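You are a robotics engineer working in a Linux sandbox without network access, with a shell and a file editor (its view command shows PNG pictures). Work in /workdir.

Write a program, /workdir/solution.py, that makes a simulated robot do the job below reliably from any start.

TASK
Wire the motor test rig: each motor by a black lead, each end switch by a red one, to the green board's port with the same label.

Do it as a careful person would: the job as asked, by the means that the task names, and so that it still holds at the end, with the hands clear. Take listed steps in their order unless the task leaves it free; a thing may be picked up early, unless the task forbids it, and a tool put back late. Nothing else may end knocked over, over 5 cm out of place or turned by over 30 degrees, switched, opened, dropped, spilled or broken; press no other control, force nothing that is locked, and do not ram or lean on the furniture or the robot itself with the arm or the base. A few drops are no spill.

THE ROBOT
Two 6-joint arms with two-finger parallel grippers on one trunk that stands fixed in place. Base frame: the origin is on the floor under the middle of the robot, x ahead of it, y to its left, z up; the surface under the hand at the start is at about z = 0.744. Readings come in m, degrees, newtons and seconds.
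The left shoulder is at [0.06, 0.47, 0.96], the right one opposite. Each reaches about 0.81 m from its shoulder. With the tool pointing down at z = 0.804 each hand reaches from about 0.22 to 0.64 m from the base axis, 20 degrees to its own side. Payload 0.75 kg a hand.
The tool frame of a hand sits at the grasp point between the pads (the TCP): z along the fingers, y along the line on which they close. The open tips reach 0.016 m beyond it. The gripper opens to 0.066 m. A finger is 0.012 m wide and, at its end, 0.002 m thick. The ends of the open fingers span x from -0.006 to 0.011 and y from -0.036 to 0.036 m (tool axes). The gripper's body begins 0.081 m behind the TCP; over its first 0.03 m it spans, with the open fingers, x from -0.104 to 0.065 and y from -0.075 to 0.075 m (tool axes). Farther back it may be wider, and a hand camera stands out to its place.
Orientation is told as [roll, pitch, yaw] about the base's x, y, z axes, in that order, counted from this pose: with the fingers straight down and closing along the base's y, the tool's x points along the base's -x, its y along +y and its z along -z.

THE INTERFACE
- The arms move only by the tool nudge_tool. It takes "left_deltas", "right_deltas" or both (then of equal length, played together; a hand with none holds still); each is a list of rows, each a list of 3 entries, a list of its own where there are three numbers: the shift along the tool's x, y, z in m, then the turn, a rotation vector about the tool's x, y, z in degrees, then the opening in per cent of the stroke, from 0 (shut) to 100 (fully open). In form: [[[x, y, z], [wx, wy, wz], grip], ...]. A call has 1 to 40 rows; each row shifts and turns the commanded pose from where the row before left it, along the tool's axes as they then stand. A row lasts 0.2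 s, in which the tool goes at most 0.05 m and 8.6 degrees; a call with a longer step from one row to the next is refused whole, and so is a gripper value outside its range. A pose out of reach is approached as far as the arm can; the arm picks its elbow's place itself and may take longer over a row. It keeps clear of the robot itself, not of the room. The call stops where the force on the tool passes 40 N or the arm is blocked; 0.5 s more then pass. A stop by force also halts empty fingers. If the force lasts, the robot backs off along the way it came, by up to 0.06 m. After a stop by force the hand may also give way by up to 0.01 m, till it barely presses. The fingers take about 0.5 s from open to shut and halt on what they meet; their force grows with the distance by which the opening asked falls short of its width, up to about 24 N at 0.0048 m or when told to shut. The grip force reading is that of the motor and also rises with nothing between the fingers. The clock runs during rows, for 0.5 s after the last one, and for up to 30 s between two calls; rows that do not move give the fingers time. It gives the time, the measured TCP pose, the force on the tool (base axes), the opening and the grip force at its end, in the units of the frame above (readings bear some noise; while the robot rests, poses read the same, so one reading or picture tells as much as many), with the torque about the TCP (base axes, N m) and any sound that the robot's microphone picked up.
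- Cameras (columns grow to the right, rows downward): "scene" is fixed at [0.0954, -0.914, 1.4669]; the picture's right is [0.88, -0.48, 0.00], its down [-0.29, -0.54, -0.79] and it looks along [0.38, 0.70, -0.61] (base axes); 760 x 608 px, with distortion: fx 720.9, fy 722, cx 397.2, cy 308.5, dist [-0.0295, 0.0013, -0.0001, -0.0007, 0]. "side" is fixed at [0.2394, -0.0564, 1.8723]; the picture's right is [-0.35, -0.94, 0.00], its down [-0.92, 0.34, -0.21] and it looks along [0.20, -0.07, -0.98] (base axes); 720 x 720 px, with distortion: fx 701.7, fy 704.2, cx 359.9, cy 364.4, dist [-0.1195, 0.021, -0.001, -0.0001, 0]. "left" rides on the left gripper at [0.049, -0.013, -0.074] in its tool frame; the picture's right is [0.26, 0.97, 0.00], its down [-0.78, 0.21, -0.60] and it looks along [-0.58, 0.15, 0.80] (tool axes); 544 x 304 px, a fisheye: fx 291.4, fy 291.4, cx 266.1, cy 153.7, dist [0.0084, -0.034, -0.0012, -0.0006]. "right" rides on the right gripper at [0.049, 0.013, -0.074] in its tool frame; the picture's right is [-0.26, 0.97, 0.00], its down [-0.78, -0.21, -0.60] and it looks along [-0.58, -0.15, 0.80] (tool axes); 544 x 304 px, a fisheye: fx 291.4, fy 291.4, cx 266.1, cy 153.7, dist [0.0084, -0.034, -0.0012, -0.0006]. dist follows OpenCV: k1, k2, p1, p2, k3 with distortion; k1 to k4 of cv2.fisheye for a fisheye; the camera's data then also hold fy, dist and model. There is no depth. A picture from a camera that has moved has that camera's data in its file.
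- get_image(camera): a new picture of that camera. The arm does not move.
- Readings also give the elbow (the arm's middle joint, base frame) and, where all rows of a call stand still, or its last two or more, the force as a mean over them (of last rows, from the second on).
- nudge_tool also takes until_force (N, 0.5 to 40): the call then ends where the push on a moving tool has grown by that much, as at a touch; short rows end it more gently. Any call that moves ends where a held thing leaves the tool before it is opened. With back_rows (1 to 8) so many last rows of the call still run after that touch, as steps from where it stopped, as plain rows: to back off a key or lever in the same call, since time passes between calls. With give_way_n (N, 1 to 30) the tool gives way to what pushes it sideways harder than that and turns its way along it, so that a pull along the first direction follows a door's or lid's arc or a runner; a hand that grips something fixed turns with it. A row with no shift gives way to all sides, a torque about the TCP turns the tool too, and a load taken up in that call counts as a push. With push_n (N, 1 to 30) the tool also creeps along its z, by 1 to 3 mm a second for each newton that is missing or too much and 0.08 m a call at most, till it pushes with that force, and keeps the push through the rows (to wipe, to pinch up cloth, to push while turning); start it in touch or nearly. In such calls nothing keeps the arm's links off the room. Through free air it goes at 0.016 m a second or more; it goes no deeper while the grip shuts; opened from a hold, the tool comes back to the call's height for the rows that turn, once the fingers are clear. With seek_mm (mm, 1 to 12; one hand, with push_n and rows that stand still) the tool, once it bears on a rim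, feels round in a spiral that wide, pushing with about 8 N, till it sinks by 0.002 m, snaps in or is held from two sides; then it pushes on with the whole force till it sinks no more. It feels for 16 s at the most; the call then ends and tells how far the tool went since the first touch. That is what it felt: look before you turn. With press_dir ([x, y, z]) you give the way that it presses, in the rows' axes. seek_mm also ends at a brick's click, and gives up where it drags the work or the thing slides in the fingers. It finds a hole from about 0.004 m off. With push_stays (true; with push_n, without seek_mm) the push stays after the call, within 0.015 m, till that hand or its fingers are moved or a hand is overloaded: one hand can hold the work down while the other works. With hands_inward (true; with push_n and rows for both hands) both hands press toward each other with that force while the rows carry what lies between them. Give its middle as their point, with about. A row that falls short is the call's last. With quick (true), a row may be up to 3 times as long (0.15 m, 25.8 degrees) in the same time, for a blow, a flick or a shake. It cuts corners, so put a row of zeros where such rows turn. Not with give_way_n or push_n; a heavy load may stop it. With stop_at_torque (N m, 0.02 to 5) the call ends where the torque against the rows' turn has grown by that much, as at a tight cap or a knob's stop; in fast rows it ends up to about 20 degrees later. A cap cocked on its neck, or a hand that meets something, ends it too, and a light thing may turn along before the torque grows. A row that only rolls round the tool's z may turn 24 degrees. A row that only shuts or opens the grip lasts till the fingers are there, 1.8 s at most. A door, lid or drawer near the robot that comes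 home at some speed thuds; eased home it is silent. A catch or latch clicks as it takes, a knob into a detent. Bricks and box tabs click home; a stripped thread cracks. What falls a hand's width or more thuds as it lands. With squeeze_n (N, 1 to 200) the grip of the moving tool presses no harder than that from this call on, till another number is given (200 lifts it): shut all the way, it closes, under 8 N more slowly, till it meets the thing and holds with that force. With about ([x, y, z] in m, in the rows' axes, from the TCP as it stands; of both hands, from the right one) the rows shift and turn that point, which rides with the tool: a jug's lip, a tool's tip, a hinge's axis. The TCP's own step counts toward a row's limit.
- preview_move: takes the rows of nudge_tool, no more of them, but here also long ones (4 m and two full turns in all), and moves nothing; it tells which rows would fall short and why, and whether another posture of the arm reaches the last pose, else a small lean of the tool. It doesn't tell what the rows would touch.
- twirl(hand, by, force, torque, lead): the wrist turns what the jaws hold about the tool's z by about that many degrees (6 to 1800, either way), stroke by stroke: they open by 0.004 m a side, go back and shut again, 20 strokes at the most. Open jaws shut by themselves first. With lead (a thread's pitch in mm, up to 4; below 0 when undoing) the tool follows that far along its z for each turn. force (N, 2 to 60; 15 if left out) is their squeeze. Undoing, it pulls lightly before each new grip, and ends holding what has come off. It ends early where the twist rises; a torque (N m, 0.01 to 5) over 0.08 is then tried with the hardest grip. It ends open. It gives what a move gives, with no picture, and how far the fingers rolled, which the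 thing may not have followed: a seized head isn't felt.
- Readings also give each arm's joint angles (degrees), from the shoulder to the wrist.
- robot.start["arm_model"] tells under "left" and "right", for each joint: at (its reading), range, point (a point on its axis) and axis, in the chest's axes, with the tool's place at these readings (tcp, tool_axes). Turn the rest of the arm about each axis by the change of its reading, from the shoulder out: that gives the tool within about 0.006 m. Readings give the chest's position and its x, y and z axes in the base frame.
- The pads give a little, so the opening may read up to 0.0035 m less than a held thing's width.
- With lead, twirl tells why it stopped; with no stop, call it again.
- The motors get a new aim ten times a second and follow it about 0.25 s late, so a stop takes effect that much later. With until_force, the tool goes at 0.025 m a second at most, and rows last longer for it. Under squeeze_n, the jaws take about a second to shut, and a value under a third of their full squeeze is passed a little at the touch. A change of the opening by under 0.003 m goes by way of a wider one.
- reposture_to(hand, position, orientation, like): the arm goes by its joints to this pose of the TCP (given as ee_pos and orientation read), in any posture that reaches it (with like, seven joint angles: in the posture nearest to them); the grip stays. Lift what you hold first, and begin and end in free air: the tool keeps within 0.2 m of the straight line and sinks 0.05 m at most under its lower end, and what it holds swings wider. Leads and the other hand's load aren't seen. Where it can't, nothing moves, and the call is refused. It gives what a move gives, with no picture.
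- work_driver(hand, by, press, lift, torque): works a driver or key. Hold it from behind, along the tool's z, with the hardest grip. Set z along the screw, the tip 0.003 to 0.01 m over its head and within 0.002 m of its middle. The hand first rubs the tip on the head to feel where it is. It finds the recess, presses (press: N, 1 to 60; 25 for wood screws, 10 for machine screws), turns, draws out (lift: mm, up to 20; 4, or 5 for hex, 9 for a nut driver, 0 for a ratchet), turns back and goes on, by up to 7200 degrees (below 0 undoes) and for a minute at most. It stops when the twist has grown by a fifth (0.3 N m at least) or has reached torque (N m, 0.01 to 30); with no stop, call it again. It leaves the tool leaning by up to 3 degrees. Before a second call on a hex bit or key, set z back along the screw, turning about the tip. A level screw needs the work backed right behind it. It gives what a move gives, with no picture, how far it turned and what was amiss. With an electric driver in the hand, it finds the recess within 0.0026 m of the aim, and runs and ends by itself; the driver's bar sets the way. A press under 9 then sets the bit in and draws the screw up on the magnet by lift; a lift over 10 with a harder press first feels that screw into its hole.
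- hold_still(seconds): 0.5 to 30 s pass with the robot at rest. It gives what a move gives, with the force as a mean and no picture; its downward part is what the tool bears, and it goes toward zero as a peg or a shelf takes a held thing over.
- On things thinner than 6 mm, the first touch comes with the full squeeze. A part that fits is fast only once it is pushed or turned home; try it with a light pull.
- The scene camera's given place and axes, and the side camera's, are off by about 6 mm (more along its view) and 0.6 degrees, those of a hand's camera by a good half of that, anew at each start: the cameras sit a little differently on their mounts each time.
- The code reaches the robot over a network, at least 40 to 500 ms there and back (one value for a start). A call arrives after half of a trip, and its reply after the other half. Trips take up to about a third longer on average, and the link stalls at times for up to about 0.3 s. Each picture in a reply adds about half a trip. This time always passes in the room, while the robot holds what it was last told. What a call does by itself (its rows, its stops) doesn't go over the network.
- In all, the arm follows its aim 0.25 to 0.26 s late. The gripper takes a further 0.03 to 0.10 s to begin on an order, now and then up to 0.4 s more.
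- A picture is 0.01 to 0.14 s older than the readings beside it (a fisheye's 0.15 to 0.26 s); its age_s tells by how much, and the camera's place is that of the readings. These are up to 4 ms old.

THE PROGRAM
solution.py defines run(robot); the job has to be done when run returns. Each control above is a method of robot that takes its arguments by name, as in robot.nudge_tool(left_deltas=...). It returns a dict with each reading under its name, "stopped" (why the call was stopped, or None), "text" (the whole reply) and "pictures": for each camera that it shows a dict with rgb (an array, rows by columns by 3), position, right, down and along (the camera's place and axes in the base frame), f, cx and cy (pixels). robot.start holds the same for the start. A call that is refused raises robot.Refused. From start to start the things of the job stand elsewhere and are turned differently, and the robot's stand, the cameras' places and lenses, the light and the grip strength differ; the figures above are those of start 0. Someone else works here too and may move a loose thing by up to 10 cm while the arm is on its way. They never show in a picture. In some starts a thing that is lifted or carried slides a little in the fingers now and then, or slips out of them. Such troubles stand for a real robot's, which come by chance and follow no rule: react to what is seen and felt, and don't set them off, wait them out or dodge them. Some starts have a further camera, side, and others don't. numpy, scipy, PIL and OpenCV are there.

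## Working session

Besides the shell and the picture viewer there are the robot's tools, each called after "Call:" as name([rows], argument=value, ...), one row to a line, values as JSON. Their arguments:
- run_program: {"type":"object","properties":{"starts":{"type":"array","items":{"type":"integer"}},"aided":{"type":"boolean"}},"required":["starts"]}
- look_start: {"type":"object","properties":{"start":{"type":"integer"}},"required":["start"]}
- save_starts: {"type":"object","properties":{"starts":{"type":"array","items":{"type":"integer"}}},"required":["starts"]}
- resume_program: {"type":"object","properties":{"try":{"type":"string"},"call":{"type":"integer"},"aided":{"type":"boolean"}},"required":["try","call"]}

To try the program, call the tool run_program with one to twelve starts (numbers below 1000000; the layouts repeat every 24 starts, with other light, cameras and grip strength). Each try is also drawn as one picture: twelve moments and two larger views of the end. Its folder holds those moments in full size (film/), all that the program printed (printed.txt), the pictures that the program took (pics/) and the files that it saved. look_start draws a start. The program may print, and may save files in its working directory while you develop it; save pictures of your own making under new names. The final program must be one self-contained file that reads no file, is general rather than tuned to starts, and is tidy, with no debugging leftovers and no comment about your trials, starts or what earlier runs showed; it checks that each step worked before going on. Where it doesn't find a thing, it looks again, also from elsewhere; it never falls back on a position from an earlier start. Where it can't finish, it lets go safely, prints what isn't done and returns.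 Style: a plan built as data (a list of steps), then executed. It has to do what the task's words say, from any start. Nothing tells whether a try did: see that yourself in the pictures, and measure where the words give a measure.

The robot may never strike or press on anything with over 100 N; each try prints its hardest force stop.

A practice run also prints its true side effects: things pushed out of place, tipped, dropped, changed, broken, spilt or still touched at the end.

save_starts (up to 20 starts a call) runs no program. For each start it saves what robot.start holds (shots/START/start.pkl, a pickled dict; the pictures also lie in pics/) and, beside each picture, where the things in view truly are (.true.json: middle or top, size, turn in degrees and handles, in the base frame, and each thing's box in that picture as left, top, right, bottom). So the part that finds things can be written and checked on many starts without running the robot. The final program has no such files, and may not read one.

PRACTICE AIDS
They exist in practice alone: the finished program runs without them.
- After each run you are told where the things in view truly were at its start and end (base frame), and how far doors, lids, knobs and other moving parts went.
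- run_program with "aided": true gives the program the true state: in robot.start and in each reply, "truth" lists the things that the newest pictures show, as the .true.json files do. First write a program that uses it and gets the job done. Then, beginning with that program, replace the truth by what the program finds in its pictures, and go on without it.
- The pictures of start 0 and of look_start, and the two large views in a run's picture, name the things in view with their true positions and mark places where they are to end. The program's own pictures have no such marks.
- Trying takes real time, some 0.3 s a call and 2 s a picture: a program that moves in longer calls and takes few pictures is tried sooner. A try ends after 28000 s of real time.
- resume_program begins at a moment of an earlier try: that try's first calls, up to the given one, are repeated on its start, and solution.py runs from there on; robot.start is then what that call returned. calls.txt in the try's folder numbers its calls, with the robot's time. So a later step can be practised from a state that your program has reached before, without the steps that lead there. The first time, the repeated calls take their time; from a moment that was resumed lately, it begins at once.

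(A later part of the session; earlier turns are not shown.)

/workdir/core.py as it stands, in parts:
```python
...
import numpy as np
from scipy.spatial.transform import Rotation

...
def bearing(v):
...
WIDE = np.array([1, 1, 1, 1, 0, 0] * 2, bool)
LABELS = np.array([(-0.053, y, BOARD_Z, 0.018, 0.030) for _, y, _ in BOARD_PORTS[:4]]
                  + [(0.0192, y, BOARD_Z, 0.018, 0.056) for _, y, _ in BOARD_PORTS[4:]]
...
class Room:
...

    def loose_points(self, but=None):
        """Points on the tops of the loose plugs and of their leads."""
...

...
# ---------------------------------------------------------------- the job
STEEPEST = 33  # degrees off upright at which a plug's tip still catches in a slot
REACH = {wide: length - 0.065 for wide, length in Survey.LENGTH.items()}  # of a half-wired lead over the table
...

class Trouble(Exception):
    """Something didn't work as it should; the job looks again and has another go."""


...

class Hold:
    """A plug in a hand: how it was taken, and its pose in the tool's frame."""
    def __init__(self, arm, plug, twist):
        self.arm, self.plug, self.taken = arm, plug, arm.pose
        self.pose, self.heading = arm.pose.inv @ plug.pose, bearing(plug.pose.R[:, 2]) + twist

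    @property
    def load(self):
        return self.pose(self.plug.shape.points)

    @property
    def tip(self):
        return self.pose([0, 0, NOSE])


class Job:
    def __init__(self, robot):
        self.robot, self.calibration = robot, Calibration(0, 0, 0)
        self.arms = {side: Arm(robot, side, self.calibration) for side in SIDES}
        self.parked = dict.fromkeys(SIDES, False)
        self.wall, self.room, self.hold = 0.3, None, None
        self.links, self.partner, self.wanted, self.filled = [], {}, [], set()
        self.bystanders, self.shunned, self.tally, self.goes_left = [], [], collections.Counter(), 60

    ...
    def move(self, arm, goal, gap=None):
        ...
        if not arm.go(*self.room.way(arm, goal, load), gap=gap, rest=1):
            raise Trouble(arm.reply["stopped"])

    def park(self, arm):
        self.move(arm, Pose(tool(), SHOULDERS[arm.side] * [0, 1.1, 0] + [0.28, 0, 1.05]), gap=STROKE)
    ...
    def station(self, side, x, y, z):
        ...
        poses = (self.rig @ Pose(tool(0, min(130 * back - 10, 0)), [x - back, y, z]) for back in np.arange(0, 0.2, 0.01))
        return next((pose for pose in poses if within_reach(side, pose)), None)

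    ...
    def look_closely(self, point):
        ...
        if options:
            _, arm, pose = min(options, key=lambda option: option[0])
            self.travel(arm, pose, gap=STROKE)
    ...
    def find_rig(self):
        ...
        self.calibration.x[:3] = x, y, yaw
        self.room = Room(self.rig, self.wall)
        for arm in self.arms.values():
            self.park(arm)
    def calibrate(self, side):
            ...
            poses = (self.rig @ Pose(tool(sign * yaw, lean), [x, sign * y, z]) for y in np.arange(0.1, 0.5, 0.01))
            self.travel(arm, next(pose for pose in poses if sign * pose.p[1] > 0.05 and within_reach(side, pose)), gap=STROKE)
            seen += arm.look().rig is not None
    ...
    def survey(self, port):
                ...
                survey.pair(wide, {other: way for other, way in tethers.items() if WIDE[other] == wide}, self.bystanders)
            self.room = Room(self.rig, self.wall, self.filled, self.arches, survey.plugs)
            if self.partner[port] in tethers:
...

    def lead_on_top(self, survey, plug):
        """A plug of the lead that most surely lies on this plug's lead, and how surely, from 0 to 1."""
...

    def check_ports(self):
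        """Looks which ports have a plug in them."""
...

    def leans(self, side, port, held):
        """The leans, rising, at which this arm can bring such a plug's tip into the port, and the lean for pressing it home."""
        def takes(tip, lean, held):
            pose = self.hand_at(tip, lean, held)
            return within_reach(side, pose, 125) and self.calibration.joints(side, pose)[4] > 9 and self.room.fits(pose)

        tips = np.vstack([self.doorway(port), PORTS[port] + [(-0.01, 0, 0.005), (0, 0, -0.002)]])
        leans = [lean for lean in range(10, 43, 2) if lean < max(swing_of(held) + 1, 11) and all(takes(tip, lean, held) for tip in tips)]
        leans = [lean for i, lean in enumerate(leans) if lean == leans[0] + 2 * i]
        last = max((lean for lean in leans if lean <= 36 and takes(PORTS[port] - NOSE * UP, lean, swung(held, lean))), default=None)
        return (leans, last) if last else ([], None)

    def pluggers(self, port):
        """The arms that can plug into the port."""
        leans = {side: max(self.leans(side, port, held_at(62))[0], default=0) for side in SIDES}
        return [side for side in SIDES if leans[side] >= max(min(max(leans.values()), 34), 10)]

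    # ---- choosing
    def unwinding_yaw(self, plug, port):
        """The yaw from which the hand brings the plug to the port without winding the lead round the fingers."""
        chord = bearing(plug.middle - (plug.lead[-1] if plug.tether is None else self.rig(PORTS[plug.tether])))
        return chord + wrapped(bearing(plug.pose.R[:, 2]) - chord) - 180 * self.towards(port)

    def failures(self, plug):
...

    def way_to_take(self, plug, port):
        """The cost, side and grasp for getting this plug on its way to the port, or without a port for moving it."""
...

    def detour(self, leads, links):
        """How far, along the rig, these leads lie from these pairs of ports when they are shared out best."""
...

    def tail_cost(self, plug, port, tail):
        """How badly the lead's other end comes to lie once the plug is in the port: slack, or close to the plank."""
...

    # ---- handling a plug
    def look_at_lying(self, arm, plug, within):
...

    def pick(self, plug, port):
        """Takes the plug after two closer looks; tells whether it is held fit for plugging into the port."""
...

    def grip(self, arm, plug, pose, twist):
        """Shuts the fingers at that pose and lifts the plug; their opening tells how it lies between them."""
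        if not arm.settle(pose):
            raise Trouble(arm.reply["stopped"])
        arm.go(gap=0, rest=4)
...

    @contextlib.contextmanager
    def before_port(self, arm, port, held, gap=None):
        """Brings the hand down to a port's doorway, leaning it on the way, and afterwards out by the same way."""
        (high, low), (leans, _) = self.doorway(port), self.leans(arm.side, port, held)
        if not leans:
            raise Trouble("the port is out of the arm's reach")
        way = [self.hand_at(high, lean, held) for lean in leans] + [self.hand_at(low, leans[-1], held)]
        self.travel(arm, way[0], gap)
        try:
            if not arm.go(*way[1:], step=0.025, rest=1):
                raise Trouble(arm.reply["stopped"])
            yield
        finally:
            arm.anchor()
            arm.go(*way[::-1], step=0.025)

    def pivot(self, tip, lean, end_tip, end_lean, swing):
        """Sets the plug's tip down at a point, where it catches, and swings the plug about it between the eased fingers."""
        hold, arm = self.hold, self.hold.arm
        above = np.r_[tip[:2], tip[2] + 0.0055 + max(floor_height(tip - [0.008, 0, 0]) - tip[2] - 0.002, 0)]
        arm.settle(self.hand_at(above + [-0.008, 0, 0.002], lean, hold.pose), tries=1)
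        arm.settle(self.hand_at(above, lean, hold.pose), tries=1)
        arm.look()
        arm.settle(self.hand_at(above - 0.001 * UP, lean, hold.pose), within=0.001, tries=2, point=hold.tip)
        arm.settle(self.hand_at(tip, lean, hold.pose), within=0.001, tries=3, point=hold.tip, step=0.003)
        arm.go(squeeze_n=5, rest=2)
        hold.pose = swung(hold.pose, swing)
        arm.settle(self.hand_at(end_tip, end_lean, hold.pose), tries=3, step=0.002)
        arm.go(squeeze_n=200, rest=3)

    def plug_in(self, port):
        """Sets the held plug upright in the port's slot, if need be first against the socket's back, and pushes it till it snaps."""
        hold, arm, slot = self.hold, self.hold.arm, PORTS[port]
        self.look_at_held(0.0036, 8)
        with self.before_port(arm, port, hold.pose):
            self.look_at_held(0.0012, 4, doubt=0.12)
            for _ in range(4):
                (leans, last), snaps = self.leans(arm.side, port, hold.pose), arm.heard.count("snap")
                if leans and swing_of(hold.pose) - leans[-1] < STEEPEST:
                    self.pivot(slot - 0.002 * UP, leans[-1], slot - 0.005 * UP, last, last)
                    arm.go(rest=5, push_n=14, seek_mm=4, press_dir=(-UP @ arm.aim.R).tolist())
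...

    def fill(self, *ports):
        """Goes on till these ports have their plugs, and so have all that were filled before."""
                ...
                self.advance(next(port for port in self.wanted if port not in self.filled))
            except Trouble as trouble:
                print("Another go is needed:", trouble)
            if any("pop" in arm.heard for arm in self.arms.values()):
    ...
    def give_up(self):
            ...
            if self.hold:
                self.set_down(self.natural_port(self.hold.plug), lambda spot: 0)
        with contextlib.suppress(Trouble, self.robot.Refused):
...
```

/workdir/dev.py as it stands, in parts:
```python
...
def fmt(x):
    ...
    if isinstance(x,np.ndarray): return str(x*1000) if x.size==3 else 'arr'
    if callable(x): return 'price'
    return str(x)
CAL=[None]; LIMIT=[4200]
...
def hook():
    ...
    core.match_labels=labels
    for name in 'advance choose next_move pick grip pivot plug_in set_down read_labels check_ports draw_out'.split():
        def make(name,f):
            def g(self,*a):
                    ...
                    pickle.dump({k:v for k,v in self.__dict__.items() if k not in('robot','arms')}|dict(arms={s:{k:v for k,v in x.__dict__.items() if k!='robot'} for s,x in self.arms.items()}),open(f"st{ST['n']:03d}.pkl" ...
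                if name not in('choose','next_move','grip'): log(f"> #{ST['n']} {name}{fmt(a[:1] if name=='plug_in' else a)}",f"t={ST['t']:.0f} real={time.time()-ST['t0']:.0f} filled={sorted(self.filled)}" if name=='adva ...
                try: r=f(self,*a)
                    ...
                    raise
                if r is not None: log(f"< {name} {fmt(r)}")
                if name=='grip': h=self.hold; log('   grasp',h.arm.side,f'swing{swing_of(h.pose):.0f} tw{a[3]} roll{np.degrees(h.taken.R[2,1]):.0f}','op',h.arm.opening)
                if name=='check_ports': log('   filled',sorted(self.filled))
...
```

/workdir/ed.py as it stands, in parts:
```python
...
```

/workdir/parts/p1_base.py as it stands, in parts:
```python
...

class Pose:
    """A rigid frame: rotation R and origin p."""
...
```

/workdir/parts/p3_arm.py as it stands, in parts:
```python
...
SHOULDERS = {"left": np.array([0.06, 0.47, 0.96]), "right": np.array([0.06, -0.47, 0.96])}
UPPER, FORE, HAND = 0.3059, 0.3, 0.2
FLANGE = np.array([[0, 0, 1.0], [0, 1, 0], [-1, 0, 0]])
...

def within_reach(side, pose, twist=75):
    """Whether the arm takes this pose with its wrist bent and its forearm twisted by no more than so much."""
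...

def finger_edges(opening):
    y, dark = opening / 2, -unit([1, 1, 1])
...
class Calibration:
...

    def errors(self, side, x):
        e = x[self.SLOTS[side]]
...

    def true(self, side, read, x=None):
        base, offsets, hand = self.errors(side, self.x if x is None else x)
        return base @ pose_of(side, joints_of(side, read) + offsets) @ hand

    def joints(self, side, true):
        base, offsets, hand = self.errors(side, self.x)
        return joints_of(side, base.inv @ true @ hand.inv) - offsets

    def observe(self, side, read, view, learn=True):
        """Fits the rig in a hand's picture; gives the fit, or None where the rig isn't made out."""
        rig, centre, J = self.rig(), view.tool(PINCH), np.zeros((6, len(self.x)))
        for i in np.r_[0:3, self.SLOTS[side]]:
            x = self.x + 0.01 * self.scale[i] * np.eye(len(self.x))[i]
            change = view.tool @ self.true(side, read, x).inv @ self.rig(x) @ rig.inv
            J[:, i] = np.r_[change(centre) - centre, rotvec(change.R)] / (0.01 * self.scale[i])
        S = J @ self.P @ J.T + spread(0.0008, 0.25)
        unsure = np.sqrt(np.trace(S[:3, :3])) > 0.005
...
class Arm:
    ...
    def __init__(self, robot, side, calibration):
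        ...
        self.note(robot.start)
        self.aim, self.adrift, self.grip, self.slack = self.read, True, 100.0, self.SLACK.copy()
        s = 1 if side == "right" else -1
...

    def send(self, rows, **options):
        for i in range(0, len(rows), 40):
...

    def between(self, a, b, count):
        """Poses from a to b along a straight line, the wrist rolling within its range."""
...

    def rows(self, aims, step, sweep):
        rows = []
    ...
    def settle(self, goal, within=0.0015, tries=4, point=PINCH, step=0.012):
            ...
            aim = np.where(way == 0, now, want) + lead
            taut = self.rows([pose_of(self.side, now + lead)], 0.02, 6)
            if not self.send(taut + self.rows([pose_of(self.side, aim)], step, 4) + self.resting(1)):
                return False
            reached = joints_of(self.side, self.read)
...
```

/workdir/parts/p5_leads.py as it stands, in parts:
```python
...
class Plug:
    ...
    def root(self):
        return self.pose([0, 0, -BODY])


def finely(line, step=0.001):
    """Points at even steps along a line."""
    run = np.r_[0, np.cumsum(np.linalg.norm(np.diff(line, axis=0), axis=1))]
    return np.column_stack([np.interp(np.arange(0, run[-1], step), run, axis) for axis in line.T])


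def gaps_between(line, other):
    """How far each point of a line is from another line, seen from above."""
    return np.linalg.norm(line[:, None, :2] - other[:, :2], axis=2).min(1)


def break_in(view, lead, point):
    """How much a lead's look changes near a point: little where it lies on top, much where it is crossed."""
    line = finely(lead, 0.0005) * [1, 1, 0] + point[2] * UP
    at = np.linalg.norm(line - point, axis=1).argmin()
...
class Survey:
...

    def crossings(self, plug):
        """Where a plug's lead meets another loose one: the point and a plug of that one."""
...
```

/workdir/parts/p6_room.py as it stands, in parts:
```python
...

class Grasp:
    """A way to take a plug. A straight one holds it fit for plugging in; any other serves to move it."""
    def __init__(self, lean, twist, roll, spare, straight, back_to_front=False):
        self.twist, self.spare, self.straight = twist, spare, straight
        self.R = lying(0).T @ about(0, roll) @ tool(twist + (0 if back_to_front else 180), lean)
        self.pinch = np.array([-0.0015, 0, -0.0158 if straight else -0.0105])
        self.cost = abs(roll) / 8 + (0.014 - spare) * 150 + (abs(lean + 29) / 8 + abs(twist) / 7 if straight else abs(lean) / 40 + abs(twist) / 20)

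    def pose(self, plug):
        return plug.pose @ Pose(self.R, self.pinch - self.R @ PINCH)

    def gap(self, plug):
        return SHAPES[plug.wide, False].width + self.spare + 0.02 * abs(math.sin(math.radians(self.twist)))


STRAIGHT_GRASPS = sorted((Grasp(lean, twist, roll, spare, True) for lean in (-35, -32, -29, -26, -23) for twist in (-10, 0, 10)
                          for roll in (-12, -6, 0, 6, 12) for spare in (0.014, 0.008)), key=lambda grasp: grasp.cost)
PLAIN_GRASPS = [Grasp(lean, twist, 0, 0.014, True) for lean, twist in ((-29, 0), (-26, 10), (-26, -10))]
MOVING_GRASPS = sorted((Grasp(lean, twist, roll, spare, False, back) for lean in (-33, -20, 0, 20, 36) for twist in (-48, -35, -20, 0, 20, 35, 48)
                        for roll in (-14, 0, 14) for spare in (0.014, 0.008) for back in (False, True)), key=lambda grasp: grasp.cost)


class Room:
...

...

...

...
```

```bash
cd /workdir && cp -r parts old/parts_ctx7 && python3 - <<'E'
from ed import *
# ---------------- p3
cut('parts/p3_arm.py','def within_reach','def finger_edges','''def drawn_in(side, aim):
    """The aim, moved towards the shoulder where the arm would have to stretch too far."""
    wrist = aim.p - HAND * aim.R[:, 2] - SHOULDERS[side]
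    return aim.shifted(-unit(wrist) * max(np.linalg.norm(wrist) - LONGEST, 0))

@functools.lru_cache(64)
def arm_errors(side, *e):
    base = Pose().turned(about(0, e[6]) @ about(1, e[7]), SHOULDERS[side]).shifted(e[8:11])
    return base, np.array(e[:6]), Pose().turned(turn(np.radians(e[11:])), PINCH)

''')
sub('parts/p3_arm.py','UPPER, FORE, HAND = 0.3059, 0.3, 0.2','UPPER, FORE, HAND, LONGEST = 0.3059, 0.3, 0.2, 0.592')
cut('parts/p3_arm.py','    def errors(self','    def observe(','''    def true(self, side, read, x=None):
        base, offsets, hand = arm_errors(side, *(self.x if x is None else x)[self.SLOTS[side]])
        return base @ pose_of(side, joints_of(side, read) + offsets) @ hand

    def joints(self, side, true):
        base, offsets, hand = arm_errors(side, *self.x[self.SLOTS[side]])
        return joints_of(side, base.inv @ true @ hand.inv) - offsets

    def reaches(self, side, pose, twist=75):
        """Whether the arm takes this pose with elbow and wrist bent and the forearm twisted by no more than so much."""
        if not 0.15 < stretch(side, pose) < 0.603:
            return False
        q = self.joints(side, pose)
        return q[2] > 27 and abs(q[3]) < twist and 11 < q[4] < 120 and abs(q[5]) < 166

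''')
cut('parts/p3_arm.py','    def send(self','    def between(','''    def send(self, aims, **options):
        """Plays one row for each aim; tells whether the arm has followed them."""
        for i in range(0, len(aims), 40):
            poses = [self.aim] + aims[i:i + 40]
            steps = [a.inv @ b for a, b in zip(poses, poses[1:])]
            rows = [[s.p.round(7).tolist(), np.degrees(rotvec(s.R)).round(5).tolist(), self.grip] for s in steps]
            self.note(self.robot.nudge_tool(**{self.side + "_deltas": rows}, **options))
            lag = poses[-1].inv @ self.read
            short = np.linalg.norm(lag.p) > 0.03 or np.linalg.norm(rotvec(lag.R)) > 0.18
            self.aim, self.hindrance = poses[-1], self.reply["stopped"] or short and "the arm falls short"
            if self.hindrance or "push_n" in options:
                self.aim, self.adrift = self.read, True
                return not self.hindrance
        return True

    def anchor(self):
        """After a push or a stop the motors' aim is unknown: sets it anew, in free air."""
        for _ in range(4):
            if not self.adrift:
                return
            aim = drawn_in(self.side, pose_of(self.side, joints_of(self.side, self.read) + self.SLACK.mean(0)))
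            try:
                self.note(self.robot.reposture_to(
                    hand=self.side, position=aim.p.tolist(), like=self.reply[self.side + "_joint angles"],
                    orientation=Rotation.from_matrix(aim.R @ DOWN).as_euler("xyz", degrees=True).tolist()))
                self.aim, self.adrift = aim, False
            except self.robot.Refused:
                self.shift(0.02 * UP + 0.01 * unit(SHOULDERS[self.side] - self.read.p))

''')
cut('parts/p3_arm.py','    def rows(self','    def go(','''    def path(self, aims, step, sweep):
        """These aims with enough others between them that no row is longer or turns farther than so much."""
        path = [self.aim]
        for aim in aims:
            aim = drawn_in(self.side, aim)
            count = max(1, int(np.ceil(np.linalg.norm(aim.p - path[-1].p) / step)))
            while True:
                poses = [drawn_in(self.side, pose) for pose in self.between(path[-1], aim, count)]
                widest = max(np.degrees(np.linalg.norm(rotvec(a.R.T @ b.R))) for a, b in zip(path[-1:] + poses, poses))
                if widest <= sweep or count > 120:
                    break
                count = max(count + 1, int(count * widest / sweep))
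            path += poses
        return path[1:]

    def drive(self, aims, step=0.04, sweep=8.0, rest=0, gap=None, **options):
        if gap is not None:
            self.grip = float(np.clip(100 * gap / STROKE, 0, 100))
        path = self.path(aims, step, sweep)
        return self.send(path + [path[-1] if path else self.aim] * rest, **options)

''')
sub('parts/p3_arm.py','''            taut = self.rows([pose_of(self.side, now + lead)], 0.02, 6)
            if not self.send(taut + self.rows([pose_of(self.side, aim)], step, 4) + self.resting(1)):
''','''            taut = self.path([self.aim, pose_of(self.side, now + lead)], 0.02, 6)
            if not self.send(taut + self.path([taut[-1], pose_of(self.side, aim)], step, 4, rest=1)):
''')
sub('parts/p3_arm.py','''    def path(self, aims, step, sweep):
        """These aims with enough others between them that no row is longer or turns farther than so much."""
        path = [self.aim]
        for aim in aims:''','''    def path(self, aims, step, sweep, rest=0):
        """The rows' aims from the first of these through the others, none longer or turning farther than so much."""
        path = aims[:1]
        for aim in aims[1:]:''','        return path[1:]\n','        return path[1:] + path[-1:] * rest\n',
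'''        path = self.path(aims, step, sweep)
        return self.send(path + [path[-1] if path else self.aim] * rest, **options)''','''        return self.send(self.path([self.aim] + aims, step, sweep, rest), **options)''',
'self.aim, self.adrift, self.grip, self.slack = self.read, True, 100.0, self.SLACK.copy()','self.aim, self.adrift, self.hindrance, self.grip, self.slack = self.read, True, None, 100.0, self.SLACK.copy()')

# ---------------- p5
sub('parts/p5_leads.py','''        return self.pose([0, 0, -BODY])

''','''        return self.pose([0, 0, -BODY])

    @property
    def ends(self):
        return [self, self.mate] if self.mate else [self]

    @property
    def line(self):
        """Points along the lead and its plugs."""
        tips = [end.pose([0, 0, NOSE]) for end in self.ends]
        return finely(np.vstack([tips[0], self.root, self.lead] + tips[1:]), 0.004)

    def meets(self, lead):
        _, y, z = self.pose.inv(finely(lead)).T
        return np.any((np.abs(y) < self.shape.width / 2 - 0.002) & (z > -BODY) & (z < 0.003))

''')
sub('parts/p5_leads.py','''def break_in(''','''def crossings(lead, other):
    """Where two leads meet, seen from above."""
    line, points = finely(lead), []
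    gaps = gaps_between(line, finely(other))
    for _ in range(3):
        if gaps.min() < 0.002:
            points.append(np.r_[line[gaps.argmin(), :2], TABLE_Z + 0.005])
            gaps[np.linalg.norm((line - points[-1])[:, :2], axis=1) < 0.06] = 1
    return points


def break_in(''')
cut('parts/p5_leads.py','    def crossings(self, plug)',None,'''    def covered(self, plug):
        """Whether a lead shows on the plug's top."""
        view, half = self.best_views(plug.middle)[0], plug.shape.width / 2 - 0.002
        top = plane_grid(-half, half, -BODY + 0.003, -0.002, plug.shape.thick / 2, 0.001)[..., [2, 0, 1]]
        light = view.sample(view.project(plug.pose(top))).min(-1)
        return np.mean(light < 0.62 * np.percentile(light, 80)) > 0.08
''')

# ---------------- p6
cut('parts/p6_room.py','class Grasp:','class Room:','''class Grasp:
    """A way to take a plug. A straight one holds it fit for plugging in; any other serves to move it."""
    def __init__(self, lean, twist, roll, spare, straight, back_to_front=False):
        self.swing, self.twist, self.spare, self.straight = 90 + lean, twist, spare, straight
        self.R = lying(0).T @ about(0, roll) @ tool(twist + (0 if back_to_front else 180), lean)
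        self.pinch = np.array([-0.0015, 0, -0.014 + lean * 0.00005 if straight else -0.0105])
        self.cost = abs(roll) / 8 + (0.014 - spare) * 150 + (abs(lean + 27) / 14 + abs(twist) / 7 if straight else abs(lean) / 40 + abs(twist) / 20)

    def pose(self, plug):
        return plug.pose @ Pose(self.R, self.pinch - self.R @ PINCH)

    def gap(self, plug):
        return SHAPES[plug.wide, False].width + self.spare + 0.02 * abs(math.sin(math.radians(self.twist)))


STRAIGHT_GRASPS = sorted((Grasp(lean, twist, roll, spare, True) for lean in (-35, -31, -27, -22, -16, -9, -2) for twist in (-20, -10, 0, 10, 20)
                          for roll in (-14, -7, 0, 7, 14) for spare in (0.014, 0.008)), key=lambda grasp: grasp.cost)
PLAIN_GRASPS = [Grasp(lean, 0, roll, 0.014, True) for lean, roll in ((-27, 0), (-27, 10), (-27, -10), (-12, 0), (-12, 10), (-12, -10))]
MOVING_GRASPS = sorted((Grasp(lean, twist, roll, spare, False, back) for lean in (-33, -20, 0, 20, 36) for twist in (-48, -35, -20, 0, 20, 35, 48)
                        for roll in (-28, -14, 0, 14, 28) for spare in (0.014, 0.008) for back in (False, True)), key=lambda grasp: grasp.cost)


''')
sub('parts/p6_room.py','''    def __init__(self, rig, wall, filled=(), arches=(), plugs=()):
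        self.rig, self.wall, self.plugs = rig, wall, plugs''','''    def __init__(self, calibration, wall, filled=(), arches=(), plugs=()):
        self.rig, self.reaches, self.wall, self.plugs = calibration.rig(), calibration.reaches, wall, plugs''',
'if not within_reach(side, pose):','if not self.reaches(side, pose):','if within_reach(arm.side, pose) and','if self.reaches(arm.side, pose) and','stretch(arm.side, pose) - 0.598','stretch(arm.side, pose) - LONGEST')
cut('parts/p6_room.py','    def best_grasp(','    def viewpoints(','''    def best_grasp(self, side, plug, grasps, yaw=None):
        """The cheapest of the grasps, with the hand's yaw near the given one: its cost, the side and the grasp."""
        best, loose = (np.inf, None, None), self.loose_points(plug)
        for grasp in grasps if np.linalg.norm(plug.middle - SHOULDERS[side]) < 0.8 else ():
            pose = grasp.cost < best[0] and self.grasp_pose(side, plug, grasp)
            if pose and (yaw is None or abs(yaw_of(side, pose) - yaw) < 180):
                cost = grasp.cost + self.crowding(pose, grasp.gap(plug), loose) + 200 * max(0.015 - self.off_wall(pose), 0)
                cost += 400 * (pose.p[2] - grasp.pose(plug).p[2]) + 40 * max(stretch(side, pose) - 0.565, 0)
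                cost += 60 * max(-self.clearance(pose(HAND_POINTS), self.wiring), 0)
                best = cheapest([best, (cost, side, grasp)])
        return best

''')
open('parts/p6_room.py','a').write('''
    def eased(self, side, pose, most):
        """The pose, tilted about the pinch by up to so much till the wrist is within reach and the hand off the wall."""
        for _ in range(int(most / 3)):
            if self.off_wall(pose) < 0.02:
                outward = self.rig.R[:, 0]
            elif stretch(side, pose) > 0.578:
                outward = pose.p - SHOULDERS[side]
            else:
                break
            pose = pose.turned(turn(math.radians(3) * unit(cross(pose.R[:, 2], outward))), pose(PINCH))
        return pose.shifted(self.rig.R[:, 0] * min(self.off_wall(pose) - 0.01, 0))

    def arc(self, side, low, tail, span, spin=0.0, count=16):
        """Poses that peel a lead of this span off the table, from a low pose till it hangs above its other end."""
        poses, rise = [], TABLE_Z + span - 0.015 - low(PINCH)[2]
        for t in np.linspace(0, np.pi / 2, count + 1)[1:]:
            up, along = math.sin(t) ** 1.2, 1 - math.cos(t) ** 1.2
            pose = low.turned(about(2, spin * up ** 2), low(PINCH)).shifted(along * (tail - low(PINCH)) * [1, 1, 0] + up * rise * UP)
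            poses += [pose] + [pose.shifted(0.06 * UP)] * (len(poses) == count - 1)
        return [self.eased(side, pose, 170 * (pose(PINCH)[2] - TABLE_Z)) for pose in poses]
''')
sub('parts/p1_base.py','class Pose:','''def cheapest(options):
    return min(options, key=lambda option: option[0])

class Pose:''')
E
```

```text
(no output)
```

```bash
cd /workdir && python3 - <<'E'
from ed import *
sub('parts/p3_arm.py','''                widest = max(np.degrees(np.linalg.norm(rotvec(a.R.T @ b.R))) for a, b in zip(path[-1:] + poses, poses))
                if widest <= sweep or count > 120:
                    break
                count = max(count + 1, int(count * widest / sweep))''','''                steps = [a.inv @ b for a, b in zip(path[-1:] + poses, poses)]
                excess = max(max(np.degrees(np.linalg.norm(rotvec(s.R))) / sweep, np.linalg.norm(s.p) / 0.048) for s in steps)
                if excess <= 1 or count > 120:
                    break
                count = max(count + 1, int(count * excess))''')
sub('parts/p1_base.py','from scipy.spatial.transform','from scipy.spatial import cKDTree\nfrom scipy.spatial.transform')
sub('parts/p2_models.py','LABELS = np.array(','''# The top edges, facing the wall, against which a held plug is set upright: a port's own, or that of the heat sink behind it.
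BACKS = np.array([(0.0005, y, 0.025) if i < 4 else (x + 0.0095, y, z) for i, (x, y, z) in enumerate(PORTS)])
LABELS = np.array(''')
f='parts/p7_job.py'
cut(f,'STEEPEST = 33','class Trouble','''FLATTEST = 56  # degrees off upright from which a held plug can still be set upright against an edge
REACH = {wide: length - 0.065 for wide, length in Survey.LENGTH.items()}  # of a half-wired lead over the table
SPAN = {wide: length + 0.036 for wide, length in Survey.LENGTH.items()}  # from a held plug to the tip of the other
NO_LOAD = np.zeros((0, 3))


''')
cut(f,'class Hold:','    @property\n    def load','''class Hold:
    """A plug in a hand: how it was taken, and its pose in the tool's frame."""
    def __init__(self, arm, plug, twist):
        self.arm, self.plug, self.taken, self.heading = arm, plug, arm.pose, bearing(plug.pose.R[:, 2]) + twist
        held = arm.pose.inv @ plug.pose
        self.pose = Pose(about(1, swing_of(held)), held.p * [1, 0, 1])

    def layings(self, spot, heading):
        """The hand's poses that lay the plug down flat at a spot, each with its cost; on its edge, it is made to topple."""
        swing = swing_of(self.pose)
        for roll, pitch in itertools.product((52, -52) if self.plug.shape.on_edge else (0, 15, -15), (0, 15, -15)):
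            lean = np.clip(swing - math.copysign(90, swing) + pitch, -33, 33)
            R = about(2, heading) @ about(0, roll) @ tool(180 * (swing > 0), lean)
            pose = Pose(R, spot - R @ PINCH)
            lowest = pose(np.vstack([self.load, finger_points(0.028)]))[:, 2].min()
            yield (abs(roll) == 15) * 0.7 + abs(pitch) / 20, pose.shifted((TABLE_Z + 0.0015 - lowest) * UP)

    def twist(self, pose, heading):
        """By how much the other plug, hanging from this pose, is turned from landing flat along the heading."""
        nose, wide = (pose.R @ self.pose.R)[:, [2, 0 if self.plug.shape.on_edge else 1]].T
        return wrapped(2 * (bearing(wide - wide[2] / (1.001 + nose[2]) * (nose + UP)) - heading - 90)) / 2

''')
sub(f,'''        self.bystanders, self.shunned, self.tally, self.goes_left = [], [], collections.Counter(), 60''',
'''        self.bystanders, self.shunned, self.laid, self.tally, self.goes_left = [], [], [], collections.Counter(), 60''',
'''            raise Trouble(arm.reply["stopped"])

    def park''','''            raise Trouble(arm.hindrance)

    def park''',
'if within_reach(side, pose)), None)','if self.room.reaches(side, pose)), None)',
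'and within_reach(side, pose)), gap','and self.room.reaches(side, pose)), gap',
'self.room = Room(self.rig, self.wall)\n','self.room = Room(self.calibration, self.wall)\n',
'Room(self.rig, self.wall, self.filled, self.arches, survey.plugs)','Room(self.calibration, self.wall, self.filled, self.arches, survey.plugs)',
'_, arm, pose = min(options, key=lambda option: option[0])','_, arm, pose = cheapest(options)')
cut(f,'    def lead_on_top(','    def check_ports','''    def freshness(self, plug):
        """Counts up for the leads that the hands have laid; 0 for any other."""
        return max((i + 1 for i, lane in enumerate(self.laid) if gaps_between(plug.lead, lane).mean() < 0.02), default=0)

    def overlap(self, survey, plug, other):
        """How surely the other lead lies on this one, from -1 to 1; 0 where they don't meet."""
        signs = [sign * (-0.7 if survey.covered(end) else 0.7) for sign, a, b in ((1, plug, other), (-1, other, plug)) for end in b.ends if end.meets(a.lead)]
        points, later = crossings(plug.lead, other.lead), np.sign(self.freshness(other) - self.freshness(plug))
        for point in points:
            view = next((view for spot, view in survey.close_views if np.linalg.norm(spot - point) < 0.02), None)
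            view = view or self.look_closely(point) or survey.best_views(point)[0]
            survey.close_views.append((point, view))
            signs.append((break_in(view, plug.lead, point) - break_in(view, other.lead, point)) / 0.25)
        return np.clip(np.nansum(signs) + later * bool(signs), -1, 1)

    def uppermost(self, survey, plug):
        """A plug of the uppermost of the leads that lie on this plug's lead; None where that lies free."""
        pile, top = [plug], None
        for _ in survey.leads():
            others = [other for other in survey.leads() if not any(other in lower.ends for lower in pile)]
            doubt, other = cheapest([(-0.1, None)] + [(-self.overlap(survey, pile[-1], other), other) for other in others])
            if other is None:
                break
            pile, top = pile + [other], other
        return top

''')
cut(f,'    def leans(self','    # ---- choosing','''    def leans(self, side, port, held):
        """The leans, rising, through which this arm can bring such a plug to the port; it is plugged in at the last."""
        def takes(tip, lean, held):
            pose = self.hand_at(tip, lean, held)
            return self.room.reaches(side, pose, 125) and self.room.fits(pose)

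        def serves(lean):
            stops = [(BACKS[port] + (0.008, 0, -0.005), held), (PORTS[port] - NOSE * UP, swung(held, lean))]
            return lean < max(swing_of(held) + 1, 11) and all(takes(tip, lean, how) for tip, how in stops)

        leans = [lean for lean in range(10, 39, 2) if all(takes(tip, lean, held) for tip in self.doorway(port))]
        leans = [lean for i, lean in enumerate(leans) if lean == leans[0] + 2 * i]
        last = next(filter(serves, leans[::-1]), 0)
        return [lean for lean in leans if lean <= last]

    def pluggers(self, port):
        """The arms that can plug into the port, each with the widest swing that it may hold the plug at."""
        if port not in self.room.pluggers:
            leans = {side: max(self.leans(side, port, held_at(70)), default=0) for side in SIDES}
            self.room.pluggers[port] = {side: lean + FLATTEST for side, lean in leans.items() if lean >= np.clip(max(leans.values()), 10, 28)}
        return self.room.pluggers[port]

''')
sub('parts/p6_room.py','calibration.reaches, wall, plugs\n','calibration.reaches, wall, plugs\n        self.pluggers = {}\n')
cut(f,'    def way_to_take(','    def detour(','''    def straight_way(self, plug, port):
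        """The cost, side and grasp for taking this plug straight to the port."""
        options = [self.room.best_grasp(side, plug, [grasp for grasp in STRAIGHT_GRASPS if grasp.swing <= swing], self.unwinding_yaw(plug, port))
                   for side, swing in self.pluggers(port).items() if not plug.shape.on_edge]
        cost, side, grasp = cheapest([(np.inf, None, None)] + options)
        return cost + 3 * self.failures(plug), side, grasp

    def moving_way(self, plug, port):
        """The cost, side and grasp for laying this plug elsewhere, better by an arm that can plug into the port."""
        options = (self.room.best_grasp(side, plug, MOVING_GRASPS) for side in SIDES)
        return cheapest((cost + 3 * self.failures(plug) + 2 * (side not in self.pluggers(port)), side, grasp) for cost, side, grasp in options)

    def takes_straight(self, spot, heading, port):
        """Whether a plug that lay like this could be taken straight to the port."""
        R = lying(math.radians(heading))
        ghost = Plug(Pose(R, spot + 0.01 * R[:, 2]), SHAPES[WIDE[port], False])
        ghost.lead = [spot - 0.3 * R[:, 2]]
        poses = ((side, self.room.grasp_pose(side, ghost, grasp)) for side, swing in self.pluggers(port).items() for grasp in PLAIN_GRASPS if grasp.swing <= swing)
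        return any(pose and abs(yaw_of(side, pose) - self.unwinding_yaw(ghost, port)) < 180 for side, pose in poses)

    def spot_cost(self, spot, heading, port):
        """How badly a plug that is laid about here serves the port."""
        ahead = lying(math.radians(heading))[:, 2]
        missed = np.mean([not self.takes_straight(spot + 0.015 * k * ahead, heading + 12 * k, port) for k in (-1, 0, 1)])
        return missed * (9 + 20 * min((np.linalg.norm(spot - SHOULDERS[side]) - 0.4 for side in self.pluggers(port)), default=0))

    def natural_port(self, plug):
        """The port at which a loose lead would best begin."""
        y = self.rig.inv(plug.lead)[:, 1].mean()
        links = [link for link in self.links if WIDE[link[0]] == plug.wide]
        part, board = min(links, key=lambda link: abs(y - 0.9 * PORTS[link[0], 1]) + len(self.filled.intersection(link)))
        return part if plug.wide else board

''')
cut(f,'    def tail_cost(','    # ---- handling a plug','''    def tail_cost(self, port, head, tail):
        """How badly a lead's other end comes to lie once its head is in the port: slack, or on the wrong side."""
        gap = (self.rig.inv(tail) - PORTS[port])[:2]
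        cost = max(REACH[WIDE[port]] - 0.04 - np.linalg.norm(gap), 0) / 0.015 + max(gap[1] * self.towards(port) + 0.06, 0) / 0.015
        return cost + 40 * (unit(head - tail)[1] * self.towards(port) < -0.3)

    def choose(self, survey, port):
        """The loose plug to take next, the port it is meant for, and the side and grasp to take it with.

        The best lead for the port is taken straight to it. Where it lies under another lead, or so that it
        can't be taken so, the one or the other is first laid elsewhere; the last item is the lead to lay it clear of."""
        wide, link = WIDE[port], next(link for link in self.links if port in link)
        leads = [lead for lead in survey.leads() if lead.wide == wide]
        links = [other for other in self.links if WIDE[other[0]] == wide and not self.filled.intersection(other)]
        detours = [self.detour([other for other in leads if other is not lead], [other for other in links if other != link])
                   + self.detour([lead], [link]) + 0.3 * (lead.mate is None) for lead in leads]
        best = (np.inf,)
        for detour, lead in sorted(zip(detours, leads), key=lambda pair: pair[0]):
            cost = (detour - min(detours)) / 0.04
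            top = cost < best[0] and self.uppermost(survey, lead)
            for plug in top.ends if top else ():
                goal = self.natural_port(plug)
                effort, side, grasp = self.moving_way(plug, goal)
                best = cheapest([best, (cost + 9 + effort, plug, goal, side, grasp, lead)])
            cost += 40 * bool(top)
            for plug in lead.ends if cost < best[0] else ():
                effort, side, grasp = self.straight_way(plug, port)
                best = cheapest([best, (cost + effort + self.tail_cost(port, plug.middle, plug.lead[-1]), plug, port, side, grasp, None)])
            cost += 9 + 3 * self.tally["laid", port]
            for plug in lead.ends if cost < best[0] else ():
                effort, side, grasp = self.moving_way(plug, port)
                best = cheapest([best, (cost + effort, plug, port, side, grasp, None)])
        if best[0] == np.inf:
            raise Trouble("no lead can be taken")
        return best[1:]

    def lanes(self, plug, port, spared):
        """Straight places for a loose lead, cheapest first: the cost, and the spots for its free end and for the held one."""
        span, xs = SPAN[plug.wide], np.arange(0.135, self.wall - 0.05, 0.022)
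        lanes = np.array([[(a, y, 0), (b, y + way * math.sqrt(span ** 2 - (b - a) ** 2), 0)]
                          for a, b, y, way in itertools.product(xs, xs, np.arange(-0.6, 0.61, 0.03), (1, -1))])
        lanes = self.rig(lanes[np.abs(lanes[:, 1, 1]) < 0.6] + THICK / 2 * UP)
        points = lanes[:, :1] + np.linspace(0, 1.04, 40)[:, None] * np.diff(lanes, axis=1)
        gaps_to = lambda line: cKDTree(line[:, :2]).query(points[..., :2])[0]
        costs = np.linalg.norm(lanes.mean(1) - np.vstack([plug.middle, plug.lead]).mean(0), axis=1) / 0.12
        for other in self.room.plugs:
            if other not in plug.ends:
                gaps = gaps_to(other.line)
                earlier = other.tether is not None or spared in other.ends or plug.wide > other.wide
                costs += np.clip(1.5 - gaps.min(1) / 0.02, 0, 1) * (40 if earlier else 2.5) / len(other.ends)
                costs += np.clip(2 - gaps[:, [0, 1, 2, 3, -5, -4, -3, -2, -1]].min(1) / 0.015, 0, 1) * 5 / len(other.ends)
                costs += 2 * (gaps_to(other.middle[None]).min(1) < 0.02)
        for lane in self.laid:
            costs += 3 * (gaps_to(lane).mean(1) < 0.02)
        costs += [self.tail_cost(port, *sorted(lane, key=lambda end: -self.towards(port) * end[1])) for lane in lanes]
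        return [(costs[i], *lanes[i]) for i in np.argsort(costs)]

''')
cut(f,'    def pick(self','    def grip(self','''    def pick(self, plug, side, first):
        """Takes the plug after two closer looks, by about that grasp; tells whether it is held fit for plugging in."""
        arm = self.arms[side]
        self.travel(arm, first.pose(plug).shifted(0.06 * UP), gap=0.045)
        if not self.look_at_lying(arm, plug, 0.009) and not self.failures(plug):
            raise Trouble("the plug isn't where it was seen")
        for grasps in ((STRAIGHT_GRASPS, MOVING_GRASPS) if first.straight else (MOVING_GRASPS,)):
            alike = [other for other in grasps if np.linalg.norm(rotvec(other.R.T @ first.R)) < 0.5 and (other.swing < first.swing + 8 or not other.straight)]
            grasp = self.room.best_grasp(side, plug, alike, yaw_of(side, arm.pose))[2]
            if grasp:
                break
        else:
            raise Trouble("there is no room to take the plug")
        goal = self.room.grasp_pose(side, plug, grasp)
        arm.settle(goal.shifted(0.02 * UP), tries=1)
        self.look_at_lying(arm, plug, 0.003)
        arm.grip = 100 * grasp.gap(plug) / STROKE
        self.grip(arm, plug, self.room.grasp_pose(side, plug, grasp) or goal, grasp.twist)
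        return grasp.straight and not plug.shape.on_edge

''')
sub(f,'''        if not arm.settle(pose):
            raise Trouble(arm.reply["stopped"])''','''        if not arm.settle(pose):
            raise Trouble(arm.hindrance)''')
cut(f,'    @contextlib.contextmanager','    def fill(self','''    @contextlib.contextmanager
    def before_port(self, arm, port, held, gap=None):
        """Brings the hand down through a port's doorway, leaning it on the way, and afterwards out again; gives the lean."""
        (high, low), leans = self.doorway(port), self.leans(arm.side, port, held)
        if not leans or swing_of(held) - leans[-1] > FLATTEST + 8:
            raise Trouble("the port is out of the arm's reach")
        way = [self.hand_at(high, lean, held) for lean in leans] + [self.hand_at(low, leans[-1], held)]
        self.travel(arm, way[0], gap)
        if self.hold:
            self.look_at_held(0.0018, 4, doubt=0.1)
        try:
            if not arm.go(*way[1:], step=0.025, rest=1):
                raise Trouble(arm.hindrance)
            yield leans[-1]
        finally:
            arm.anchor()
            arm.go(*way[::-1], step=0.025)

    def set_upright(self, port, lean):
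        """Hooks the plug's tip behind an edge and draws the eased fingers over that, so that the plug swings between them."""
        hold, arm, back = self.hold, self.hold.arm, BACKS[port]
        behind = lambda x, z, held: self.hand_at(back + (x, 0, z), lean, held)
        arm.settle(behind(-0.008, 0.011, hold.pose), tries=1)
        arm.settle(behind(0.007, 0.009, hold.pose), tries=1)
        arm.look()
        arm.settle(behind(0.007, 0.005, hold.pose), within=0.002, tries=2, point=hold.tip)
        arm.settle(behind(0.0055, -0.005, hold.pose), within=0.001, tries=3, point=hold.tip, step=0.004)
        arm.go(squeeze_n=5, rest=2)
        swing, upright, least = swing_of(hold.pose), swung(hold.pose, lean), np.inf
        if swing - lean > 32:
            arm.settle(behind(0.0025, -0.005, swung(hold.pose, (swing + lean) / 2)), tries=1, step=0.002)
        for _ in range(4):
            arm.settle(behind(0.0025, -0.0045, upright), tries=1, step=0.002)
            least = min(least, self.rig.inv((arm.pose @ upright)([0, 0, NOSE]))[0] - back[0] - 0.0025)
            if least < 0.001:
                break
        arm.go(squeeze_n=200, rest=3)
        hold.pose = swung(hold.pose, min(lean + least / 0.00044, swing))
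        arm.settle(behind(0.004, 0.007, hold.pose), tries=1, step=0.005)

    def press_home(self, port, lean):
        """Brings the upright plug over the port's slot and pushes it in; tells whether it has snapped."""
        hold, arm, snaps = self.hold, self.hold.arm, self.hold.arm.heard.count("snap")
        over = lambda height: self.hand_at(PORTS[port] + height * UP, np.clip(swing_of(hold.pose), lean - 8, lean + 2), hold.pose)
        arm.settle(over(0.006), tries=1)
        arm.look()
        arm.settle(over(0.003), within=0.001, tries=3, point=hold.tip)
        arm.go(rest=5, push_n=14, seek_mm=4, press_dir=(-UP @ arm.aim.R).tolist())
        return arm.heard.count("snap") > snaps

    def plug_in(self, port):
        hold, arm = self.hold, self.hold.arm
        self.look_at_held(0.0036, 8)
        for _ in range(3):
            with self.before_port(arm, port, hold.pose) as lean:
                if swing_of(hold.pose) > lean + 5:
                    self.set_upright(port, lean)
                if self.press_home(port, lean):
                    self.filled.add(port)
                    self.room = Room(self.calibration, self.wall, self.filled, self.arches)
                    return self.let_go(hold.plug.shape.width + 0.01, -arm.pose.R[:, 2])
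                arm.shift(0.015 * UP, 0.015 * UP, step=0.01, rest=1)
            self.look_at_held(0.0048, 16)
        raise Trouble("the plug doesn't snap into the port")

    def draw_out(self, port, tail):
        """Takes a plug out of its port again, to lay its lead out afresh; tail is the plug at the other end, if known."""
        side, swing = next(iter(self.pluggers(port).items()), (None, None))
        if side is None:
            raise Trouble("the port is out of reach")
        arm, held = self.arms[side], held_at(swing - FLATTEST, 0.011)
        with self.before_port(arm, port, held, gap=SHAPES[WIDE[port], False].width + 0.012) as lean:
            seated = self.hand_at(PORTS[port] - NOSE * UP, lean, held_at(lean, 0.011))
            plug = Plug(seated @ held_at(lean, 0.011), SHAPES[WIDE[port], False])
            plug.mate, plug.lead = tail, tail.lead[::-1] if tail else self.rig([(0.16, PORTS[port, 1], 0)])
            arm.settle(seated @ Pose(p=[0, 0, -0.025]), tries=2)
            arm.look()
            self.grip(arm, plug, seated, 0)
            self.filled.discard(port)

    def hanging_arc(self, goal, tail):
        """The way down from where the held lead hangs above the tail's spot to the goal; None where it is out of reach."""
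        hold, side, spin = self.hold, self.hold.arm.side, 0.0
        heading, span = bearing(goal(PINCH) - tail), SPAN[hold.plug.wide]
        for _ in range(3):
            spin -= hold.twist(self.room.arc(side, goal, tail, span, spin, count=1)[0], heading)
        way = self.room.arc(side, goal, tail, span, spin)[::-1]
        rolls = [joints_of(side, pose)[5] for pose in way + [goal]]
        return way if np.abs(np.diff(rolls)).max() < 60 and all(self.room.reaches(side, pose, 100) for pose in way[1:]) else None

    def lay_out(self, port, spared):
        """Lifts the held lead right off the table and lays it, straight and on top, where it serves the port best."""
        hold, arm, plug = self.hold, self.hold.arm, self.hold.plug
        best = (np.inf, None, None, None)
        for cost, tail, spot in self.lanes(plug, port, spared):
            heading, forwards = bearing(spot - tail), (spot - tail)[1] * self.towards(port) > 0
            if cost > best[0]:
                break
            if max(np.linalg.norm(end - SHOULDERS[arm.side]) for end in (tail, spot)) > 0.76:
                continue
            effort, goal = next(((effort, goal) for effort, goal in hold.layings(spot, heading) if self.room.takes(arm.side, goal)), (np.inf, None))
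            if cost + effort < best[0]:
                cost += effort + (self.spot_cost(spot, heading, port) if forwards else self.spot_cost(tail, heading + 180, port))
                way = cost < best[0] and self.hanging_arc(goal, tail)
                best = cheapest([best, (cost + angle(way[1].R[:, 2], goal.R[:, 2]) / 30, way, goal, tail)]) if way else best
        _, down, goal, tail = best
        if down is None:
            return self.lay_down(hold.taken)
        try:
            arm.anchor()
            up, roll = self.room.arc(arm.side, arm.goal, plug.lead[-1], SPAN[plug.wide]), joints_of(arm.side, arm.goal)[5]
            up = [Pose(pose.R @ about(2, wrapped(roll - joints_of(arm.side, pose)[5])), pose.p) for pose in up]
            across = [self.room.eased(arm.side, pose, 30) for pose in arm.between(up[-1], down[0], 12)]
            if not (arm.go(*up, *across, step=0.025, sweep=6, rest=10) and arm.go(*down[1:-1], goal.shifted(0.015 * UP), step=0.02, sweep=5, rest=1)):
                raise Trouble(arm.hindrance)
            arm.settle(goal, tries=2)
            self.let_go(0.036, UP)
            self.laid.append(finely(np.array([tail, goal(PINCH)]), 0.005))
        finally:
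            if self.hold:
                self.lay_down(goal)

    def swing_round(self, port):
        """Lays the free plug of a half-wired lead, with the lead still stretched, where it serves the port best."""
        hold, arm, plug = self.hold, self.hold.arm, self.hold.plug
        loose, options = self.room.loose_points(plug), []
        for beyond, chord in itertools.product((-0.025, 0, 0.02), range(-70, 71, 5)):
            x, y, _ = PORTS[plug.tether] + (REACH[plug.wide] + beyond) * about(2, chord)[:, 0]
            spot = self.rig([x, y, THICK / 2])
            cost = np.linalg.norm(spot - plug.middle) / 0.08 + abs(beyond) / 0.02 + 4 * (chord * self.towards(port) < 0)
            for points, fine, near in zip(loose, (8, 3), (0.04, 0.028)):
                cost += fine * (np.linalg.norm(points - spot, axis=1).min(initial=1) < near)
            cost += 3 * any(np.linalg.norm(spot - other) < 0.025 for other in self.shunned)
            options += [(cost + abs(off) / 25, spot, chord + off) for off in range(-45, 46, 15) if 0.125 < x < self.wall - 0.04]
        best = (np.inf, hold.taken)
        for cost, spot, heading in sorted(options, key=lambda option: option[0]):
            if cost > best[0]:
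                break
            yaw = yaw_of(arm.side, hold.taken) + wrapped(heading - hold.heading)
            layings = [(effort, goal) for effort, goal in hold.layings(spot, heading) if self.room.takes(arm.side, goal) and abs(yaw_of(arm.side, goal) - yaw) < 180]
            if layings:
                effort, goal = layings[self.tally["tries", port] % 2 * -1 if plug.shape.on_edge else 0]
                best = cheapest([best, (cost + effort + self.spot_cost(spot, heading, port), goal)])
        self.lay_down(best[1])

    def lay_down(self, goal):
        arm = self.hold.arm
        try:
            self.travel(arm, goal.shifted(0.03 * UP))
            arm.settle(goal.shifted(0.001 * UP), tries=2)
        finally:
            self.let_go(0.036, UP)

    def put_away(self, port, spared=None):
        """Frees the hand of a plug that hasn't gone into a port."""
        if self.hold is None:
            return
        self.shunned.append(self.hold.plug.middle)
        if self.hold.arm.opening < 0.002:
            self.let_go(0.036, UP)
        elif self.hold.plug.tether is None:
            self.tally["laid", port] += spared is None
            self.lay_out(port, spared)
        else:
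            self.swing_round(port)

    # ---- the steps of the plan
    def carry(self, survey, plug, port, side, grasp, spared=None):
        """Takes a plug and plugs it into the port if the grasp allows; else lays it where it serves better."""
        self.bystanders = [other.middle for other in survey.plugs if other.tether is None and other not in plug.ends]
        try:
            if self.pick(plug, side, grasp):
                self.plug_in(port)
        except Trouble:
            self.shunned += [] if self.hold else [plug.middle]
            raise
        finally:
            self.put_away(port, spared)

    def advance(self, port):
        """One go at filling a port."""
        survey, tether = self.survey(port), self.partner[port]
        if tether not in self.filled:
            return self.carry(survey, *self.choose(survey, port))
        plug, grasp = survey.hanging_on(tether), None
        self.tally["tries", port] += 1
        if plug and self.tally["tries", port] <= 5:
            cost, side, grasp = self.straight_way(plug, port)
            if cost > 7:
                effort, other_side, other_grasp = self.moving_way(plug, port)
                _, side, grasp = cheapest([(cost, side, grasp), (effort + 7, other_side, other_grasp)])
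        if grasp:
            return self.carry(survey, plug, port, side, grasp)
        self.tally["tries", port] = 0
        try:
            self.draw_out(tether, plug)
        finally:
            self.put_away(tether)

''')
sub(f,'            except Trouble as trouble:\n                print("Another','            except (Trouble, self.robot.Refused) as trouble:\n                print("Another',
'''                self.set_down(self.natural_port(self.hold.plug), lambda spot: 0)''','''                self.lay_down(self.hold.taken)''')
sub('parts/p6_room.py','    def loose_points(','''    def takes(self, side, pose):
        return self.reaches(side, pose) and self.fits(pose) and self.clearance(pose(HAND_POINTS), self.wiring) > -0.01

    def loose_points(''')
sub('dev.py',"'advance choose next_move pick grip pivot plug_in set_down read_labels check_ports draw_out'","'advance choose pick grip set_upright press_home plug_in lay_out swing_round read_labels check_ports draw_out overlap'",
"if name not in('choose','next_move','grip')","if name not in('choose','overlap','grip')",
"""                if r is not None: log(f"< {name} {fmt(r)}")""","""                if name=='overlap': r and log(f"   overlap {fmt(a[1:])} {r:.2f}")
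                elif r is not None: log(f"< {name} {fmt(r)}")
                if name=='lay_out': log('   lane',self.laid and self.rig.inv(self.laid[-1][[0,-1]])[:,:2].ravel()*1000)
                if name=='set_upright': h=self.hold; log(f'   upright b{swing_of(h.pose):.0f}')""",
"    if callable(x): return 'price'\n","    if isinstance(x,Grasp): return f'G{\"s\" if x.straight else \"m\"}{x.swing}t{x.twist}c{x.cost:.1f}'\n",
"""f'swing{swing_of(h.pose):.0f} tw""","""f'swing{swing_of(h.pose):.0f} tw""")
E
sh build.sh; python3 -m pyflakes core.py; grep -n "reply\[\"stopped\"\]\|Room(self.rig" core.py
```

```text
ok
545:            self.aim, self.hindrance = poses[-1], self.reply["stopped"] or short and "the arm falls short"
python3.13: No module named pyflakes
```

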